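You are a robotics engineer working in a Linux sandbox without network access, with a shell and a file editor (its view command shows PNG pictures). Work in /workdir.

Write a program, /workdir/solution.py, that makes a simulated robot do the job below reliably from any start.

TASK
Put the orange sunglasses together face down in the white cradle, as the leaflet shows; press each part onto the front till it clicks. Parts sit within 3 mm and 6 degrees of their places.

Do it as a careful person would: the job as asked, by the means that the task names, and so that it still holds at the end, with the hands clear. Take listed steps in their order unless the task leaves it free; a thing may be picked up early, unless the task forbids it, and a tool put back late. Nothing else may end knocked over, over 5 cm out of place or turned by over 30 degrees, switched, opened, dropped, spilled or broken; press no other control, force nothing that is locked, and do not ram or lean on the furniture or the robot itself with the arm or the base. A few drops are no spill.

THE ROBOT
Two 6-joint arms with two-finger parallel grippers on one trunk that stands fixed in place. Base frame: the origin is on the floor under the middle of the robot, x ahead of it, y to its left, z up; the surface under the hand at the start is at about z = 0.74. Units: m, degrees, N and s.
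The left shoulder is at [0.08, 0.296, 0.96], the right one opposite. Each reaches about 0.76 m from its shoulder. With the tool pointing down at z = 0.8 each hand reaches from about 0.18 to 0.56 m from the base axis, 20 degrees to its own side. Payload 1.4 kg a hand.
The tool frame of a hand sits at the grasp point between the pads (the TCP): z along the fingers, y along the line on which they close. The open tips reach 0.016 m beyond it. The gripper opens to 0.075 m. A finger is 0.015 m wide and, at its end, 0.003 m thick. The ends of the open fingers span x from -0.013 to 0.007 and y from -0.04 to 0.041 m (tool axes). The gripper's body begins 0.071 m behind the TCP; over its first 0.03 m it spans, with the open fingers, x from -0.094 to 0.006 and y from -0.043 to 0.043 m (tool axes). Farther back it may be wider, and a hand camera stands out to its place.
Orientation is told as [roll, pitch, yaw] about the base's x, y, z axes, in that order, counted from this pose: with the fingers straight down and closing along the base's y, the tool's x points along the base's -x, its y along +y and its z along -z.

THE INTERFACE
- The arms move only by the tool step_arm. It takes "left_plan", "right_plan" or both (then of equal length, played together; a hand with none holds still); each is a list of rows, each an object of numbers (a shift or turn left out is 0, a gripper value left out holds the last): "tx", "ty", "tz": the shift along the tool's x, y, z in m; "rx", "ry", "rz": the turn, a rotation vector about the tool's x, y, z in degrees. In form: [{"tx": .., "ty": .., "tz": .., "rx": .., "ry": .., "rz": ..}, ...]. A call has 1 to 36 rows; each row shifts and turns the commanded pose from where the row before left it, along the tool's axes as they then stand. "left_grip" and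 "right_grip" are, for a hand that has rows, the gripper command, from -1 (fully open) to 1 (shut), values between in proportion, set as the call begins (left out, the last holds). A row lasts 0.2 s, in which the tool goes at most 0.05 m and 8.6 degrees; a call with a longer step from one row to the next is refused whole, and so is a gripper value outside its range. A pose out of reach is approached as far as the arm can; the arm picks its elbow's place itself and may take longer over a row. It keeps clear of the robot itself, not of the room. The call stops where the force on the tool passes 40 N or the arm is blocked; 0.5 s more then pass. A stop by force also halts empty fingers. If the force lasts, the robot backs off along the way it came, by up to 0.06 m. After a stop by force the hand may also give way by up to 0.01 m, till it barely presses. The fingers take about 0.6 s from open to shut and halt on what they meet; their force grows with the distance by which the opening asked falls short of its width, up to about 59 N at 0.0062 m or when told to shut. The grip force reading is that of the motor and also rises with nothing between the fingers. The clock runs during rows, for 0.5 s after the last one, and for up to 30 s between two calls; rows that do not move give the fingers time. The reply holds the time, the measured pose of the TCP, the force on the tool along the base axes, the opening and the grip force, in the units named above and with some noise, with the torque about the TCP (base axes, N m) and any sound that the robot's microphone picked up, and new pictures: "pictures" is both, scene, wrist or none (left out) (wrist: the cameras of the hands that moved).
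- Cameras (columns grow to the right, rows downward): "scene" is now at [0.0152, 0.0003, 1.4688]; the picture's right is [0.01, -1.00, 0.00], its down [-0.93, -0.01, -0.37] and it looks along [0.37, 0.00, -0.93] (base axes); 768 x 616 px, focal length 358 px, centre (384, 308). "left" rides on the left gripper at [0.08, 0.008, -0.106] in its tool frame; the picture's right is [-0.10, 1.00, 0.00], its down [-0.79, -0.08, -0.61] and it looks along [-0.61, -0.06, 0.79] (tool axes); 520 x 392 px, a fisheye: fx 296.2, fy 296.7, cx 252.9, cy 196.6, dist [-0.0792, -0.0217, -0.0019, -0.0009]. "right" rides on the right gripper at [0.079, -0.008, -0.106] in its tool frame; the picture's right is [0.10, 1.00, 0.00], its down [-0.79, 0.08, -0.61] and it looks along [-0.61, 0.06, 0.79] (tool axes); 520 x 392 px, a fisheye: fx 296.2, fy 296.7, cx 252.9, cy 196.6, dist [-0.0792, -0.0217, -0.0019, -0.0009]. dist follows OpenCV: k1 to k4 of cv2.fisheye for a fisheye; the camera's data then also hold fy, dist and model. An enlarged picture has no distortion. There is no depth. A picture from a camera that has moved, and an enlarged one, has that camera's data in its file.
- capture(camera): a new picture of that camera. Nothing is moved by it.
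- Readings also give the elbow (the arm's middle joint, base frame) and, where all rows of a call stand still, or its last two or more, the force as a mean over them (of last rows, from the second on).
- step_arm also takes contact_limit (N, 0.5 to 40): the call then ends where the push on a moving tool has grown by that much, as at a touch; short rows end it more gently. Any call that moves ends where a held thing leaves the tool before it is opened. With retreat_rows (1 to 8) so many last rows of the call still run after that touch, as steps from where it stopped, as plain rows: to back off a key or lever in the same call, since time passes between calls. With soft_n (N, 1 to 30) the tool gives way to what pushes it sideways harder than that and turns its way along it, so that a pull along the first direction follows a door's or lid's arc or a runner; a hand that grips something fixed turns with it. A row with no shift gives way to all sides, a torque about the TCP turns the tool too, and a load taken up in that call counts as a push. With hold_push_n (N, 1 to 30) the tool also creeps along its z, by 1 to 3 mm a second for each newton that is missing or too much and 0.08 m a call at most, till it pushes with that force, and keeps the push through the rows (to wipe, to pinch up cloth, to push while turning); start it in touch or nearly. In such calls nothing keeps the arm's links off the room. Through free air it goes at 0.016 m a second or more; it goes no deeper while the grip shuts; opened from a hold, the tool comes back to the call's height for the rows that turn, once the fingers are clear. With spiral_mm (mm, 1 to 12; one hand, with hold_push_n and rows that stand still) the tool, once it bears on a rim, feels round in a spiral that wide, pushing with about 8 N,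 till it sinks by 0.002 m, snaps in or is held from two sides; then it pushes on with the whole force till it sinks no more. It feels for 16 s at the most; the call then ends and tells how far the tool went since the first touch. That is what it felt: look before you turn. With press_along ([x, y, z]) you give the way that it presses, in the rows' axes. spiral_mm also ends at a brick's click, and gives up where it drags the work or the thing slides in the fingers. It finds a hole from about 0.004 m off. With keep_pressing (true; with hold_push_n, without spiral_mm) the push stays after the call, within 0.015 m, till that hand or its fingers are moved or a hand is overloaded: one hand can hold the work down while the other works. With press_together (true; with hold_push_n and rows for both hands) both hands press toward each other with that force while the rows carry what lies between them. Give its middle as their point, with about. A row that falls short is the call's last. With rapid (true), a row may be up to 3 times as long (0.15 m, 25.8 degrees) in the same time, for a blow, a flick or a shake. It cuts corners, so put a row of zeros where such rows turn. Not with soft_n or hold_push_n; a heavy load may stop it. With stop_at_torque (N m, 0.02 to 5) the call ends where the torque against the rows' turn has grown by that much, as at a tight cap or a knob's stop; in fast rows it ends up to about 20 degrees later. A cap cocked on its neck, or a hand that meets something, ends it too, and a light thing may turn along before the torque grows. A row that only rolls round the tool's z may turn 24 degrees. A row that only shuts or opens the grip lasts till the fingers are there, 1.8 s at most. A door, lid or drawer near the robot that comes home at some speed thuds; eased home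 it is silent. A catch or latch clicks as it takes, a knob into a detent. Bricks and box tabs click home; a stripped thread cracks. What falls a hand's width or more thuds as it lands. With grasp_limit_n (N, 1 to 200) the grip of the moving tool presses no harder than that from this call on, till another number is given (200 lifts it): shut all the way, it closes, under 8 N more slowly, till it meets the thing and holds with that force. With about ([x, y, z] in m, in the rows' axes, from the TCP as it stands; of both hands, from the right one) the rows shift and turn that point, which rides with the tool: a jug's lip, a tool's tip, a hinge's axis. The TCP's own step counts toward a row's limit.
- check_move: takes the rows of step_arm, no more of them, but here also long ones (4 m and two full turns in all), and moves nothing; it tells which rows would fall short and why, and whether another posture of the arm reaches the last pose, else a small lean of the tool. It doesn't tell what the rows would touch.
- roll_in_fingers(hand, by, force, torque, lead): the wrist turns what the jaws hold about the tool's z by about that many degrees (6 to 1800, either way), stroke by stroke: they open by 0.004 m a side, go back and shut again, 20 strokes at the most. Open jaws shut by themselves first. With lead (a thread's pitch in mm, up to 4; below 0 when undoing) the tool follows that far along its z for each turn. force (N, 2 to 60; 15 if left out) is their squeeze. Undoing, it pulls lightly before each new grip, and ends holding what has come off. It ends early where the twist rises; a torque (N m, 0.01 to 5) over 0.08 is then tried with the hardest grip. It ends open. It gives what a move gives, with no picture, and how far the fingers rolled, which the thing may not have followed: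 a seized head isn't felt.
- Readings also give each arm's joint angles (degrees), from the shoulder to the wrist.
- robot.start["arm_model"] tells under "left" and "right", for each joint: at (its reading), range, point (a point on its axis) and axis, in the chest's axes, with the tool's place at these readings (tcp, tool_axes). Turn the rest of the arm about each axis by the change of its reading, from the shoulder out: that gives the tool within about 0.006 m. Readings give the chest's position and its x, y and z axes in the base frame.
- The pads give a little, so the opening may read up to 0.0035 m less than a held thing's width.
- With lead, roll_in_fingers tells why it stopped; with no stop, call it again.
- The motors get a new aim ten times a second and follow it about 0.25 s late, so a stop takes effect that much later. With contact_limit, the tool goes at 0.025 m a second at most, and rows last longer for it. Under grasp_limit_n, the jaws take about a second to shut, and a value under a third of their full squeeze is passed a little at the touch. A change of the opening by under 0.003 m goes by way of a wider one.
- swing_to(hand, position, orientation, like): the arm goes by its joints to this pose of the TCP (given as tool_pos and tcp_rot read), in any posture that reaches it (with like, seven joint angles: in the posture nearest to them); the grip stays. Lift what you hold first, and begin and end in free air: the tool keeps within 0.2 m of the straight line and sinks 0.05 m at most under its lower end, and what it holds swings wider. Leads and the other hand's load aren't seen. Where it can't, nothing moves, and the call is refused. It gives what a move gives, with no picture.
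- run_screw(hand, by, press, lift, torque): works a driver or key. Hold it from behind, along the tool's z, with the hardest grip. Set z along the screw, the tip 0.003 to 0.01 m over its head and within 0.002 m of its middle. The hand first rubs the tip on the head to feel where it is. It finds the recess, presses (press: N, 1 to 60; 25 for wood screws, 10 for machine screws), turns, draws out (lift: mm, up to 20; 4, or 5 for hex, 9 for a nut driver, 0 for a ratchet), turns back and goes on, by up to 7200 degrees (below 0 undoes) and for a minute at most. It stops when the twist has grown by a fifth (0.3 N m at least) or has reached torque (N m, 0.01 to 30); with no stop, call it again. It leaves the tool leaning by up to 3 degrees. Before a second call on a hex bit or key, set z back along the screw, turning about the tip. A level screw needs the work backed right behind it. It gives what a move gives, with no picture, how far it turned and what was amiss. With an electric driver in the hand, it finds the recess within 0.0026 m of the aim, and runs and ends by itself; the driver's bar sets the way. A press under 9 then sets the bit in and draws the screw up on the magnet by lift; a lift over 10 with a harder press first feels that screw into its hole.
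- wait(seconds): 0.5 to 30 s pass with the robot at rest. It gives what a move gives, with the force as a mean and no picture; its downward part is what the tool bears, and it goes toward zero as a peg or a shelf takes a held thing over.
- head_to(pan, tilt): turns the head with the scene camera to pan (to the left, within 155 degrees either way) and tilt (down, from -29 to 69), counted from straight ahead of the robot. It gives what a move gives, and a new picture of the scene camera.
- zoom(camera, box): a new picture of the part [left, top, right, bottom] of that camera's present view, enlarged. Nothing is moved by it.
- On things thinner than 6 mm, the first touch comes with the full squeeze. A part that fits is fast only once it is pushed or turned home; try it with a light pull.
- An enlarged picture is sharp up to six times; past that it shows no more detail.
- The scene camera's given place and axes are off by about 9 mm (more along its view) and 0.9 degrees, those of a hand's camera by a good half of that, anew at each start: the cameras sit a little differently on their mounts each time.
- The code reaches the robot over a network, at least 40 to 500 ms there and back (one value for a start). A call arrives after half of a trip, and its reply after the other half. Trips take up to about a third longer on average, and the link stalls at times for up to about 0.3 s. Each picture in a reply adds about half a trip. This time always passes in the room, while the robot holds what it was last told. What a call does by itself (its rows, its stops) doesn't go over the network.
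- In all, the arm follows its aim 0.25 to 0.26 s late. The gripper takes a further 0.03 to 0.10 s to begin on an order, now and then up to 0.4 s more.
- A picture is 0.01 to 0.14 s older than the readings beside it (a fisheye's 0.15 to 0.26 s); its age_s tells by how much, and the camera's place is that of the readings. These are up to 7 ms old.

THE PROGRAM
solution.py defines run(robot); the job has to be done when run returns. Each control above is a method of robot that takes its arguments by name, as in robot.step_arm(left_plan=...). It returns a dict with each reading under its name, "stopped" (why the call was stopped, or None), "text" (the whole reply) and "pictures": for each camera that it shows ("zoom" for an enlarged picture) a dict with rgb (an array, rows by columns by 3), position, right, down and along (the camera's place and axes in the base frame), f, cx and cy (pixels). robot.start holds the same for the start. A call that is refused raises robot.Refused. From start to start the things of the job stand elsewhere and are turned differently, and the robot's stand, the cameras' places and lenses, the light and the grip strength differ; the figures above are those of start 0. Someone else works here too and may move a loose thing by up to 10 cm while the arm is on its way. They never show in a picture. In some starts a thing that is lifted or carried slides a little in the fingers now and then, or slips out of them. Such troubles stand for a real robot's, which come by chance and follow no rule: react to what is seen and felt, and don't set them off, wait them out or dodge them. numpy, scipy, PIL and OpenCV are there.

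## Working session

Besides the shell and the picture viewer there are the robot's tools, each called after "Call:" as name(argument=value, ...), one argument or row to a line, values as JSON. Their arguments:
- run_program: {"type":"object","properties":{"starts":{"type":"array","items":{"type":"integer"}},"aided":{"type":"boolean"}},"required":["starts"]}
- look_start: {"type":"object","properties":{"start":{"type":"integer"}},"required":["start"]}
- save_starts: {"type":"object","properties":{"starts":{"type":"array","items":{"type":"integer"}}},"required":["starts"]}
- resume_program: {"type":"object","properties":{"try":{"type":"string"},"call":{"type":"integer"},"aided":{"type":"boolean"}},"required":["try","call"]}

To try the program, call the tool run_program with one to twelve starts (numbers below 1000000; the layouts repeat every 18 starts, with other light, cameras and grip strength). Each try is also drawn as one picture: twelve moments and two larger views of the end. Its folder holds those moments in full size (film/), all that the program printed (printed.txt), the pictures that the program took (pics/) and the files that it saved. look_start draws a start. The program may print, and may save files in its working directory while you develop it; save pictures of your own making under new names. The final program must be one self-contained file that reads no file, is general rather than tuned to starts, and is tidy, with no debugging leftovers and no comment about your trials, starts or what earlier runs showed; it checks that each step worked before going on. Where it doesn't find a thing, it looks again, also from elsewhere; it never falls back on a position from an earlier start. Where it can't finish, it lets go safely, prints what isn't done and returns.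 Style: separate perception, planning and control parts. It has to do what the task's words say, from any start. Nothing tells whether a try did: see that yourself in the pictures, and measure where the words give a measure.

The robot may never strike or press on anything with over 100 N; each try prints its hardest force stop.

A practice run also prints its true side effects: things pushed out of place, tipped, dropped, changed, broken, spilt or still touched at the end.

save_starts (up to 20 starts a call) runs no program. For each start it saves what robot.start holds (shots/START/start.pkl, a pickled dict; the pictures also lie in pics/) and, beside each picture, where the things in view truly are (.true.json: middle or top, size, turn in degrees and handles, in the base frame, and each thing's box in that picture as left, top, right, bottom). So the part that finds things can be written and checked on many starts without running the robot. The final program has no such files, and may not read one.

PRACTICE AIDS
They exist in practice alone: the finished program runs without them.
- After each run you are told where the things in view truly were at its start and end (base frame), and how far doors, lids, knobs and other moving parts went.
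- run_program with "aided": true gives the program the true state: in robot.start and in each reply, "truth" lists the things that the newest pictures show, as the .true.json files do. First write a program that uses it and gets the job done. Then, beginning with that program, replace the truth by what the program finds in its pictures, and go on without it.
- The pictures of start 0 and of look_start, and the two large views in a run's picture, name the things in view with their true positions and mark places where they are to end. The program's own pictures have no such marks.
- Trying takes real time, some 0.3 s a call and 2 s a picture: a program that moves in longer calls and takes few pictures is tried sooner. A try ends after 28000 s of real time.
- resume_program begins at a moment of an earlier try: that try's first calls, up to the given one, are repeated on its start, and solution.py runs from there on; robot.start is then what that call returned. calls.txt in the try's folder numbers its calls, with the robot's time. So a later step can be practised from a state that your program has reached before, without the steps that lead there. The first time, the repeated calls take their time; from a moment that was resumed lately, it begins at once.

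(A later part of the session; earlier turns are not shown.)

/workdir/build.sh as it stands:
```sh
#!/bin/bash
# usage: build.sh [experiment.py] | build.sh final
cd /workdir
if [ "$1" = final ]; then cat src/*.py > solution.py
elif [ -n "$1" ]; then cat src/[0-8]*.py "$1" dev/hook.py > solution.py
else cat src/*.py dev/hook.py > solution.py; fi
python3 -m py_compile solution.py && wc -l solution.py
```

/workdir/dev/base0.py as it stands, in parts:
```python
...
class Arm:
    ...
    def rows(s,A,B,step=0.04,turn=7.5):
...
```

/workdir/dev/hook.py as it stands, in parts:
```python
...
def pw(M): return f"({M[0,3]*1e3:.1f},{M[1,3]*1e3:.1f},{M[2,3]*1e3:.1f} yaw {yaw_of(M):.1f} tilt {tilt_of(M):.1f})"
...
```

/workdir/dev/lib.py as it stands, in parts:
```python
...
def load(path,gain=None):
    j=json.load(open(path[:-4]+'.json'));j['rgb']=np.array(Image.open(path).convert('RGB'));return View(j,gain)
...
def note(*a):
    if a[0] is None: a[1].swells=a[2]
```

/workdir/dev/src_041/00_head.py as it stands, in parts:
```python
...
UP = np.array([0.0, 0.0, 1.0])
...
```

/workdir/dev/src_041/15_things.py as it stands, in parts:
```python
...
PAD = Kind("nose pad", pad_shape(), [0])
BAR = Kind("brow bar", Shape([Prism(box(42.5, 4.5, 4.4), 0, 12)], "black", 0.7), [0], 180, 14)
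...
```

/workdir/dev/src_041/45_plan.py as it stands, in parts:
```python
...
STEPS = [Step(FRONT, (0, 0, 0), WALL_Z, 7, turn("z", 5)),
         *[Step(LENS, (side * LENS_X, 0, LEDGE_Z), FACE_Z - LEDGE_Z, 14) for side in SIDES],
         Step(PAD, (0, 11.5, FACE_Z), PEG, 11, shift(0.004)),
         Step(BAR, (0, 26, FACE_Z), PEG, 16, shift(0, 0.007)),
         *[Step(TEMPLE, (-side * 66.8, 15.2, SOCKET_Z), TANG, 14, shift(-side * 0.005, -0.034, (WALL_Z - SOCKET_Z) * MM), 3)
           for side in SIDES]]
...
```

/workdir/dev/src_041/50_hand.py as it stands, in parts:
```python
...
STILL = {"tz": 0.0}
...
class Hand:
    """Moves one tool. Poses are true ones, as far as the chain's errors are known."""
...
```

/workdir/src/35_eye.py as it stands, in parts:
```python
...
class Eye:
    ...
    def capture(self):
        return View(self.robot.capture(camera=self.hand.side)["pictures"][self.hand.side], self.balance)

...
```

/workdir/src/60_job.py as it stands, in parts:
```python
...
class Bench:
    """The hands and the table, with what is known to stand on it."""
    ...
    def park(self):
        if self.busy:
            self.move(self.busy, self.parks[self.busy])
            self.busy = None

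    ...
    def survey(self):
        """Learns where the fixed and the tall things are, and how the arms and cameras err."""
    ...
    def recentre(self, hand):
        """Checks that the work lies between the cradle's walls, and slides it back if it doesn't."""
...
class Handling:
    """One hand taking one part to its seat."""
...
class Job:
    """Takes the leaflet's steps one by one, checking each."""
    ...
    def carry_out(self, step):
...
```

```bash
cd /workdir; cat > dev/x_drop.py <<'E'

# ---- experiment: parts are let fall while they are carried
DROPS = {"front": 2, "lens": 2, "nose pad": 1, "brow bar": 1}
_rng = np.random.default_rng()
_play, _grasp = Hand.play, Handling.grasp
def _g(self, place):
    _grasp(self, place)
    h = self.hand; h.drop_at = None
    if DROPS.get(self.kind.name, 0) > 0:
        DROPS[self.kind.name] -= 1
        h.calls = 0
        h.drop_at = (int(_rng.choice([0, 1, 1, 1, 1, 2])), _rng.uniform(0.15, 1.0))
Handling.grasp = _g
def _p(self, rows, opening=None, **o):
    if self.load and getattr(self, 'drop_at', None):
        call, part = self.drop_at
        self.calls += 1
        if self.calls > call:
            self.drop_at = None
            _play(self, rows[:max(2, int(part * (len(rows) - 2)))], opening, **o)
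            note('DROP', self.load.kind.name, call, round(part, 2), pw(self.tool @ self.load.place))
            _play(self, [STILL] * 2, self.load.width + 0.005)
            try: _play(self, [STILL] * 6, 0.0)
            finally:
                for t in self.robot.capture(camera='scene').get('truth', []):
                    if t['name'] in ('frame front', 'sun lens', 'nose pad', 'brow bar'): note('  lies', t['name'], t['centre'], t['yaw'], t['tilt'])
            return
    _play(self, rows, opening, **o)
Hand.play = _p
MOST_FAILURES = 5
_find = Bench.find_loose
def _f(self, kind, failures):
    try: return _find(self, kind, failures)
    except Trouble:
        if kind in (PAD, BAR): raise KeyError
        raise
Bench.find_loose = _f
def _do(self):
    bench = self.bench
    bench.survey()
    for step in STEPS[:5]:
        try:
            self.carry_out(step)
            bench.work.done.append(step)
        except KeyError: note('GAVE UP', step.name)
    bench.recentre(bench.busy or bench.hands[0])
    bench.park()
Job.do = _do
E
./build.sh dev/x_drop.py
```

```text
2301 solution.py
```

Call:
run_program(
  starts=[2017,2018,2019,2020,2021,2022],
  aided=true,
)

```text
start 2017: the program ran to its end; ended at 570 s after 254 calls; force stops 0; side effects: none; picture: runs/042_start2017/film.png
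truly, at the start (base frame, m): frame front middle [0.438, 0.137, 0.771], turned -70.0 degrees; sun lens middle [0.232, 0.176, 0.766], turned -97.0 degrees; sun lens middle [0.222, 0.087, 0.766], turned -97.0 degrees; nose pad middle [0.359, -0.325, 0.746], turned 134.0 degrees; brow bar middle [0.248, -0.066, 0.746], turned -55.0 degrees; temple arm middle [0.453, -0.164, 0.82], turned -82.0 degrees; temple arm middle [0.461, -0.224, 0.82], turned -82.0 degrees; lens holder middle [0.227, 0.132, 0.752], turned -97.0 degrees; frame rest middle [0.435, 0.136, 0.752], turned -70.0 degrees; leaflet middle [0.671, -0.031, 0.873], turned -85.0 degrees; temple holder middle [0.466, -0.193, 0.75], turned -82.0 degrees
truly, at the end (base frame, m): frame front middle [0.36, -0.05, 0.769], turned -90.0 degrees; sun lens middle [0.224, -0.081, 0.748], turned 44.0 degrees; sun lens middle [0.356, -0.085, 0.767], turned 90.0 degrees; nose pad middle [0.359, -0.325, 0.746], turned 134.0 degrees; brow bar middle [0.247, -0.066, 0.746], turned -56.0 degrees; temple arm middle [0.453, -0.164, 0.82], turned -82.0 degrees; temple arm middle [0.461, -0.224, 0.82], turned -82.0 degrees; head block middle [0.317, 0.7, 0.766], turned -90.0 degrees; temple bar middle [0.385, 0.68, 0.748], turned -90.0 degrees; tier beam middle [0.262, 0.779, 0.752], turned -90.0 degrees; temple bar middle [0.439, 0.68, 0.748], turned -90.0 degrees; temple bar middle [0.493, 0.68, 0.748], turned -90.0 degrees; temple holder middle [0.466, -0.193, 0.75], turned -82.0 degrees
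kind, failures)
                ~~~~~^^^^^^^^^^^^^^^^^^^^^^
  File "solution.py", line 1782, in find_loose
    raise Trouble(f"no {kind.name} is to be seen")
<run_path>.Trouble: no lens is to be seen

start 2018: the program ran to its end; ended at 366 s after 164 calls; force stops 0; side effects: none; picture: runs/042_start2018/film.png
truly, at the start (base frame, m): frame front middle [0.532, 0.232, 0.771], turned -104.0 degrees; sun lens middle [0.298, 0.231, 0.766], turned -73.0 degrees; sun lens middle [0.324, 0.145, 0.766], turned -73.0 degrees; nose pad middle [0.314, -0.27, 0.746], turned -41.0 degrees; brow bar middle [0.466, -0.303, 0.746], turned -3.0 degrees; temple arm middle [0.536, -0.155, 0.82], turned -97.0 degrees; temple arm middle [0.529, -0.214, 0.82], turned -97.0 degrees; lens holder middle [0.311, 0.188, 0.752], turned -73.0 degrees; frame rest middle [0.529, 0.233, 0.752], turned -104.0 degrees; leaflet middle [0.731, 0.064, 0.873], turned -84.0 degrees
truly, at the end (base frame, m): frame front middle [0.459, 0.0, 0.769], turned -90.0 degrees; sun lens middle [0.458, 0.017, 0.771], turned -100.0 degrees; sun lens middle [0.324, 0.145, 0.766], turned -73.0 degrees; nose pad middle [0.314, -0.27, 0.746], turned -41.0 degrees; brow bar middle [0.466, -0.303, 0.746], turned -3.0 degrees; temple arm middle [0.536, -0.155, 0.82], turned -97.0 degrees; temple arm middle [0.529, -0.214, 0.82], turned -97.0 degrees; frame rest middle [0.529, 0.233, 0.752], turned -104.0 degrees; temple holder middle [0.542, -0.185, 0.75], turned -97.0 degrees; leaflet middle [0.731, 0.064, 0.873], turned -84.0 degrees; lens holder middle [0.311, 0.188, 0.752], turned -73.0 degrees
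    _grasp(self, place)
    ~~~~~~^^^^^^^^^^^^^
  File "solution.py", line 1869, in grasp
    raise Trouble(f"the fingers missed the {self.kind.name}")
<run_path>.Trouble: the fingers missed the lens

start 2019: the program ran to its end; ended at 709 s after 279 calls; force stops 3, the hardest at 51 N; side effects: none; picture: runs/042_start2019/film.png
truly, at the start (base frame, m): frame front middle [0.532, 0.377, 0.771], turned -62.0 degrees; sun lens middle [0.375, 0.278, 0.766], turned -107.0 degrees; sun lens middle [0.349, 0.192, 0.766], turned -107.0 degrees; nose pad middle [0.554, 0.219, 0.746], turned 28.0 degrees; brow bar middle [0.349, -0.092, 0.746], turned 49.0 degrees; temple arm middle [0.437, -0.075, 0.82], turned -59.0 degrees; temple arm middle [0.469, -0.126, 0.82], turned -59.0 degrees; lens holder middle [0.362, 0.235, 0.752], turned -107.0 degrees; frame rest middle [0.529, 0.376, 0.752], turned -62.0 degrees; temple holder middle [0.461, -0.096, 0.75], turned -59.0 degrees
truly, at the end (base frame, m): frame front middle [0.46, 0.1, 0.769], turned -90.0 degrees; sun lens middle [0.392, 0.147, 0.742], turned 60.0 degrees; sun lens middle [0.457, 0.065, 0.767], turned 91.0 degrees; nose pad middle [0.552, 0.216, 0.746], turned 28.0 degrees; brow bar middle [0.349, -0.092, 0.746], turned 49.0 degrees; temple arm middle [0.437, -0.075, 0.82], turned -59.0 degrees; temple arm middle [0.469, -0.126, 0.82], turned -59.0 degrees; lens holder middle [0.37, 0.24, 0.752], turned -112.0 degrees; temple holder middle [0.461, -0.096, 0.75], turned -59.0 degrees; frame rest middle [0.529, 0.376, 0.752], turned -62.0 degrees; leaflet middle [0.764, 0.099, 0.873], turned -101.0 degrees
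h>.Trouble: the left hand was stopped: stopped in row 15 (left hand): the force on the tool passed its limit at 51 N (the readings are from after the stop); the commanded pose is now the measured one

start 2020: the program ran to its end; ended at 847 s after 395 calls; force stops 0; side effects: none; picture: runs/042_start2020/film.png
truly, at the start (base frame, m): frame front middle [0.485, 0.251, 0.771], turned -56.0 degrees; sun lens middle [0.252, 0.279, 0.766], turned -88.0 degrees; sun lens middle [0.256, 0.189, 0.766], turned -88.0 degrees; nose pad middle [0.348, -0.143, 0.746], turned 25.0 degrees; brow bar middle [0.547, 0.054, 0.746], turned 73.0 degrees; temple arm middle [0.48, -0.109, 0.82], turned -84.0 degrees; temple arm middle [0.487, -0.168, 0.82], turned -84.0 degrees; lens holder middle [0.254, 0.234, 0.752], turned -88.0 degrees; frame rest middle [0.483, 0.249, 0.752], turned -56.0 degrees; leaflet middle [0.71, 0.139, 0.873], turned -81.0 degrees; temple holder middle [0.492, -0.138, 0.75], turned -84.0 degrees
truly, at the end (base frame, m): frame front middle [0.41, 0.101, 0.769], turned -90.0 degrees; sun lens middle [0.407, 0.067, 0.767], turned 90.0 degrees; sun lens middle [0.407, 0.136, 0.767], turned -91.0 degrees; nose pad middle [0.389, -0.096, 0.746], turned -27.0 degrees; brow bar middle [0.519, -0.01, 0.744], turned 66.0 degrees; temple arm middle [0.48, -0.109, 0.82], turned -84.0 degrees; temple arm middle [0.487, -0.168, 0.82], turned -84.0 degrees; temple holder middle [0.492, -0.138, 0.75], turned -84.0 degrees; leaflet middle [0.71, 0.139, 0.873], turned -81.0 degrees; frame rest middle [0.483, 0.249, 0.752], turned -56.0 degrees; lens holder middle [0.254, 0.234, 0.752], turned -88.0 degrees
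_grasp(self, place)
    ~~~~~~^^^^^^^^^^^^^
  File "solution.py", line 1869, in grasp
    raise Trouble(f"the fingers missed the {self.kind.name}")
<run_path>.Trouble: the fingers missed the brow bar

start 2021: the program ran to its end; ended at 985 s after 425 calls; force stops 0; side effects: none; picture: runs/042_start2021/film.png
truly, at the start (base frame, m): frame front middle [0.469, 0.292, 0.771], turned -99.0 degrees; sun lens middle [0.366, 0.344, 0.766], turned -104.0 degrees; sun lens middle [0.344, 0.256, 0.766], turned -104.0 degrees; nose pad middle [0.298, -0.045, 0.746], turned 24.0 degrees; brow bar middle [0.446, -0.308, 0.746], turned 77.0 degrees; temple arm middle [0.383, -0.144, 0.82], turned -60.0 degrees; temple arm middle [0.414, -0.195, 0.82], turned -60.0 degrees; lens holder middle [0.355, 0.3, 0.752], turned -104.0 degrees; frame rest middle [0.466, 0.293, 0.752], turned -99.0 degrees; temple holder middle [0.406, -0.165, 0.75], turned -60.0 degrees; leaflet middle [0.693, 0.061, 0.873], turned -101.0 degrees
truly, at the end (base frame, m): frame front middle [0.409, 0.051, 0.769], turned -90.0 degrees; sun lens middle [0.406, 0.016, 0.767], turned 89.0 degrees; sun lens middle [0.407, 0.085, 0.767], turned 91.0 degrees; nose pad middle [0.412, 0.051, 0.773], turned -90.0 degrees; brow bar middle [0.496, 0.06, 0.744], turned -25.0 degrees; temple arm middle [0.383, -0.144, 0.82], turned -60.0 degrees; temple arm middle [0.414, -0.195, 0.82], turned -60.0 degrees; leaflet middle [0.693, 0.061, 0.873], turned -101.0 degrees; frame rest middle [0.466, 0.293, 0.752], turned -99.0 degrees; temple holder middle [0.406, -0.165, 0.75], turned -60.0 degrees; lens holder middle [0.355, 0.3, 0.752], turned -104.0 degrees
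_grasp(self, place)
    ~~~~~~^^^^^^^^^^^^^
  File "solution.py", line 1869, in grasp
    raise Trouble(f"the fingers missed the {self.kind.name}")
<run_path>.Trouble: the fingers missed the brow bar

start 2022: the program ran to its end; ended at 837 s after 360 calls; force stops 0; side effects: none; picture: runs/042_start2022/film.png
truly, at the start (base frame, m): frame front middle [0.555, 0.397, 0.771], turned -108.0 degrees; sun lens middle [0.374, 0.441, 0.766], turned -57.0 degrees; sun lens middle [0.424, 0.366, 0.766], turned -57.0 degrees; nose pad middle [0.398, -0.165, 0.746], turned -68.0 degrees; brow bar middle [0.488, 0.063, 0.746], turned -127.0 degrees; temple arm middle [0.463, -0.025, 0.82], turned -79.0 degrees; temple arm middle [0.474, -0.084, 0.82], turned -79.0 degrees; lens holder middle [0.399, 0.404, 0.752], turned -57.0 degrees; temple holder middle [0.477, -0.052, 0.75], turned -79.0 degrees; frame rest middle [0.552, 0.398, 0.752], turned -108.0 degrees
truly, at the end (base frame, m): frame front middle [0.411, 0.149, 0.769], turned -90.0 degrees; sun lens middle [0.408, 0.115, 0.767], turned -91.0 degrees; sun lens middle [0.408, 0.184, 0.767], turned 89.0 degrees; nose pad middle [0.413, 0.15, 0.773], turned -90.0 degrees; brow bar middle [0.434, 0.15, 0.773], turned -89.0 degrees; temple arm middle [0.463, -0.025, 0.82], turned -79.0 degrees; temple arm middle [0.474, -0.084, 0.82], turned -79.0 degrees; lens holder middle [0.399, 0.404, 0.752], turned -57.0 degrees; frame rest middle [0.552, 0.398, 0.752], turned -108.0 degrees
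```

```bash
cd /workdir && python3 dev/brief.py 042 | head -150
```

```text
##### 042_start2017
 [33 f15] front left 0 0 0 : sssL(0.,0.4,1.7)  
   [50 f22 p24]   lies frame front [0.353, -0.052, 0.772] -84.0 0
   [50 f22 p24]   lies sun lens [0.232, 0.176, 0.766] -97.0 0
   [50 f22 p24]   lies sun lens [0.222, 0.087, 0.766] -97.0 0
   [50 f22 p24]   lies nose pad [0.359, -0.325, 0.746] 134.0 0
   [50 f22 p24]   lies brow bar [0.248, -0.066, 0.746] -55.0 0** [50 f22] the front slipped out of the fingers 
 [56 f23] front left 0 0 0 : sssL(-0.1,-0.7,0.6)  
   [73 f30 p33]   lies frame front [0.371, -0.05, 0.772] -78.0 0
   [73 f30 p33]   lies sun lens [0.232, 0.176, 0.766] -97.0 0
   [73 f30 p33]   lies sun lens [0.222, 0.087, 0.766] -97.0 0
   [73 f30 p33]   lies nose pad [0.359, -0.325, 0.746] 134.0 0
   [73 f30 p33]   lies brow bar [0.248, -0.066, 0.746] -55.0 0** [73 f30] the front slipped out of the fingers 
 [79 f31] front right 0 0 0 : sssL(-0.1,-0.7,1.9)  2x(-0.3,0.8,6.9) 1x(-0.2,0.2,2.1) G-0.1 1x(0.4,-0.,3.6) D2.1 1x(0.7,0.2,1.2) front ['-0.2', '0.1'] 
 [112 f54] right lens left 0 -90 30 : ssssL(0.2,0.,0.) 
   [130 f59 p56]   lies frame front [0.36, -0.049, 0.769] -90.0 0
   [130 f59 p56]   lies sun lens [0.35, -0.075, 0.769] 97.0 0
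   [130 f59 p56]   lies sun lens [0.222, 0.087, 0.766] -97.0 0
   [130 f59 p56]   lies nose pad [0.359, -0.325, 0.746] 134.0 0
   [130 f59 p56]   lies brow bar [0.248, -0.066, 0.746] -55.0 0** [130 f59] the lens slipped out of the fingers 
 [137 f61] right lens right 0 90 2 : sssL(-0.6,0.,0.2) 
   [152 f65 p64]   lies frame front [0.36, -0.049, 0.769] -90.0 0
   [152 f65 p64]   lies sun lens [0.224, -0.081, 0.748] 44.0 166
   [152 f65 p64]   lies sun lens [0.222, 0.087, 0.766] -97.0 0
   [152 f65 p64]   lies nose pad [0.359, -0.325, 0.746] 134.0 0
   [152 f65 p64]   lies brow bar [0.247, -0.066, 0.746] -56.0 0** [152 f65] the lens slipped out of the fingers 
 [158 f66] right lens right 0 90 30 : s** [161 f67] the right hand fell short 
 [167 f68] right lens right 0 90 30 : s** [170 f69] the right hand fell short 
 [176 f70] right lens right -10 0 75 (288.0,-208.0,740.0 yaw 0.0: sssL(-0.,-0.,0.9) 
 [194 f74] right lens right 0 90 0 : sssL(-0.2,0.,0.3)  4x(-0.2,-0.3,4.3) D1.9 F4! H0.8 ** [233 f108] no lens is to be seen ** [238 f108] no lens is to be seen ** [243 f108] no lens is to be seen ** [248 f108] no lens is to be seen ** [253 f108] no lens is to be seen 
   Traceback (most recent call last):
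     File "solution.py", line 2288, in run
       try: _run(_Proxy(robot))
            ~~~~^^^^^^^^^^^^^^^
     File "solution.py", line 2190, in run
       Job(robot).do()
       ~~~~~~~~~~~~~^^
     File "solution.py", line 2233, in _do
       self.carry_out(step)
       ~~~~~~~~~~~~~~^^^^^^
     File "solution.py", line 2148, in carry_out
       source = self.bench.find_loose(step.kind, failures)
     File "solution.py", line 2223, in _f
       try: return _find(self, kind, failures)
                   ~~~~~^^^^^^^^^^^^^^^^^^^^^^
     File "solution.py", line 1782, in find_loose
       raise Trouble(f"no {kind.name} is to be seen")
   <run_path>.Trouble: no lens is to be seen
   
   END frame front [0.36, -0.05, 0.769] -90.0 0
   END sun lens [0.224, -0.081, 0.748] 44.0 166
   END sun lens [0.356, -0.085, 0.767] 90.0 0
   END nose pad [0.359, -0.325, 0.746] 134.0 0
   END brow bar [0.247, -0.066, 0.746] -56.0 0
   END temple arm [0.453, -0.164, 0.82] -82.0 0
   END temple arm [0.461, -0.224, 0.82] -82.0 0
##### 042_start2018
 [34 f16] front left 10 0 7 : sss
   [47 f19 p22]   lies frame front [0.532, 0.232, 0.771] -105.0 0
   [47 f19 p22]   lies sun lens [0.298, 0.231, 0.766] -73.0 0
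   [47 f19 p22]   lies sun lens [0.324, 0.145, 0.766] -73.0 0
   [47 f19 p22]   lies nose pad [0.314, -0.27, 0.746] -41.0 0
   [47 f19 p22]   lies brow bar [0.466, -0.303, 0.746] -3.0 0** [47 f19] the front slipped out of the fingers 
 [53 f20] front left 10 0 31 : sssL(-0.,-0.5,-0.8)  
   [70 f27 p31]   lies frame front [0.462, 0.001, 0.772] -85.0 0
   [70 f27 p31]   lies sun lens [0.298, 0.231, 0.766] -73.0 0
   [70 f27 p31]   lies sun lens [0.324, 0.145, 0.766] -73.0 0
   [70 f27 p31]   lies nose pad [0.314, -0.27, 0.746] -41.0 0
   [70 f27 p31]   lies brow bar [0.466, -0.303, 0.746] -3.0 0** [70 f27] the front slipped out of the fingers 
 [76 f28] front left 10 0 9 : ssssL(-0.,0.1,0.8)  3x(-0.7,-1.5,5.) 1x(-0.5,-1.4,2.) G0.0 2x(-0.3,0.1,5.5) D1.2 1x(-1.2,-0.4,0.5) front ['-1.4', '-0.1'] 
 [114 f56] right lens left 15 -90 13 : ssssL(0.1,-0.1,0.4) 
   [131 f61 p57]   lies frame front [0.459, 0.0, 0.769] -90.0 0
   [131 f61 p57]   lies sun lens [0.458, 0.017, 0.771] -100.0 15
   [131 f61 p57]   lies sun lens [0.324, 0.145, 0.766] -73.0 0
   [131 f61 p57]   lies nose pad [0.314, -0.27, 0.746] -41.0 0
   [131 f61 p57]   lies brow bar [0.466, -0.303, 0.746] -3.0 0** [131 f61] the lens slipped out of the fingers ** [138 f67] the lens is out of reach ** [141 f73] the lens is out of reach ** [144 f79] the lens is out of reach 
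 [147 f85] right lens left 25 -90 25 : sssss** [160 f94] the fingers missed the lens 
   Traceback (most recent call last):
     File "solution.py", line 2288, in run
       try: _run(_Proxy(robot))
            ~~~~^^^^^^^^^^^^^^^
     File "solution.py", line 2190, in run
       Job(robot).do()
       ~~~~~~~~~~~~~^^
     File "solution.py", line 2233, in _do
       self.carry_out(step)
       ~~~~~~~~~~~~~~^^^^^^
     File "solution.py", line 2151, in carry_out
       handling.pick()
       ~~~~~~~~~~~~~^^
     File "solution.py", line 1885, in pick
       self.grasp(self.straddle())
       ~~~~~~~~~~^^^^^^^^^^^^^^^^^
     File "solution.py", line 2197, in _g
       _grasp(self, place)
       ~~~~~~^^^^^^^^^^^^^
     File "solution.py", line 1869, in grasp
       raise Trouble(f"the fingers missed the {self.kind.name}")
   <run_path>.Trouble: the fingers missed the lens
   
   END frame front [0.459, 0.0, 0.769] -90.0 0
   END sun lens [0.458, 0.017, 0.771] -100.0 15
   END sun lens [0.324, 0.145, 0.766] -73.0 0
   END nose pad [0.314, -0.27, 0.746] -41.0 0
   END brow bar [0.466, -0.303, 0.746] -3.0 0
   END temple arm [0.536, -0.155, 0.82] -97.0 0
   END temple arm [0.529, -0.214, 0.82] -97.0 0
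##### 042_start2019
 [33 f15] front left 5 0 4 : ssssL(0.1,3.1,4.7) 
   [49 f20 p23]   lies frame front [0.51, 0.262, 0.76] -93.0 10
   [49 f20 p23]   lies sun lens [0.375, 0.278, 0.766] -107.0 0
   [49 f20 p23]   lies sun lens [0.349, 0.192, 0.766] -107.0 0
   [49 f20 p23]   lies nose pad [0.552, 0.216, 0.746] 28.0 0
   [49 f20 p23]   lies brow bar [0.349, -0.092, 0.746] 49.0 0** [49 f20] the front slipped out of the fingers 
 [55 f25] front left 0 0 0 : sssL(-0.,0.,1.5)  
   [72 f32 p32]   lies frame front [0.459, 0.099, 0.772] -85.0 0
   [72 f32 p32]   lies sun lens [0.375, 0.278, 0.766] -107.0 0
   [72 f32 p32]   lies sun lens [0.349, 0.192, 0.766] -107.0 0
   [72 f32 p32]   lies nose pad [0.552, 0.216, 0.746] 28.0 0
   [72 f32 p32]   lies brow bar [0.349, -0.092, 0.746] 49.0 0** [72 f32] the front slipped out of the fingers 
 [78 f33] front left 0 0 0 : sssL(-0.1,0.3,0.4)  1x(0.1,0.5,10.5) 1x(0.5,-0.6,2.1) G-0.1 2x(0.5,0.,3.5) D0.5 1x(0.1,-0.4,-0.3) front ['0.5', '-0.7'] 
 [109 f56] right lens left 0 -90 0 : sssL(-1.3,-0.,0.7) 
   [122 f60 p54]   lies frame front [0.459, 0.1, 0.769] -90.0 0
   [122 f60 p54]   lies sun lens [0.41, 0.242, 0.747] -106.0 15
   [122 f60 p54]   lies sun lens [0.349, 0.192, 0.766] -107.0 0
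   [122 f60 p54]   lies nose pad [0.552, 0.216, 0.746] 28.0 0
   [122 f60 p54]   lies brow bar [0.349, -0.092, 0.746] 49.0 0** [122 f60] the lens slipped out of the fingers 
 [129 f66] right lens left 0 -90 0 : sssssL(-1.2,-0.1,-1.3) 
   [148 f72 p64]   lies frame front [0.459, 0.1, 0.769] -90.0 0
   [148 f72 p64]   lies sun lens [0.38, 0.148, 0.747] 41.0 164
   [148 f72 p64]   lies sun lens [0.349, 0.192, 0.766] -107.0 0
   [148 f72 p64]   lies nose pad [0.552, 0.216, 0.746] 28.0 0
   [148 f72 p64]   lies brow bar [0.349, -0.092, 0.746] 49.0 0** [148 f72] the lens slipped out of the fingers 
 [155 f78] right lens left 0 -90 0 : sssL(0.9,0.,0.4)  7x(0.1,-0.5,4.6) D1.4 F4 P7! H0.5 
 [199 f129] left lens left 0 -90 0 : sssss** [211 f134] the left hand was stopped: stopped in row 1 (left hand): the 
 [217 f135] left lens left 0 90 3 : sssss** [228 f140] the fingers missed the lens 
 [234 f141] left lens left 0 90 33 : ss** [242 f147] the left hand was stopped: stopped in row 14 (left hand): th 
 [248 f148] left lens left 25 180 45 (348.0,8.0,740.0 yaw 0.0: sssss** [260 f153] the left hand was stopped: stopped in row 1 (left hand): the 
 [266 f154] left lens left 25 0 39 (340.0,28.0,740.0 yaw 150.0: ssss** [275 f158] the left hand was stopped: stopped in row 15 (left hand): th 
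   Traceback (most recent call last):
     File "solution.py", line 2288, in run
       try: _run(_Proxy(robot))
            ~~~~^^^^^^^^^^^^^^^
     File "solution.py", line 2190, in run
       Job(robot).do()
       ~~~~~~~~~~~~~^^
     File "solution.py", line 2233, in _do
       self.carry_out(step)
       ~~~~~~~~~~~~~~^^^^^^
```

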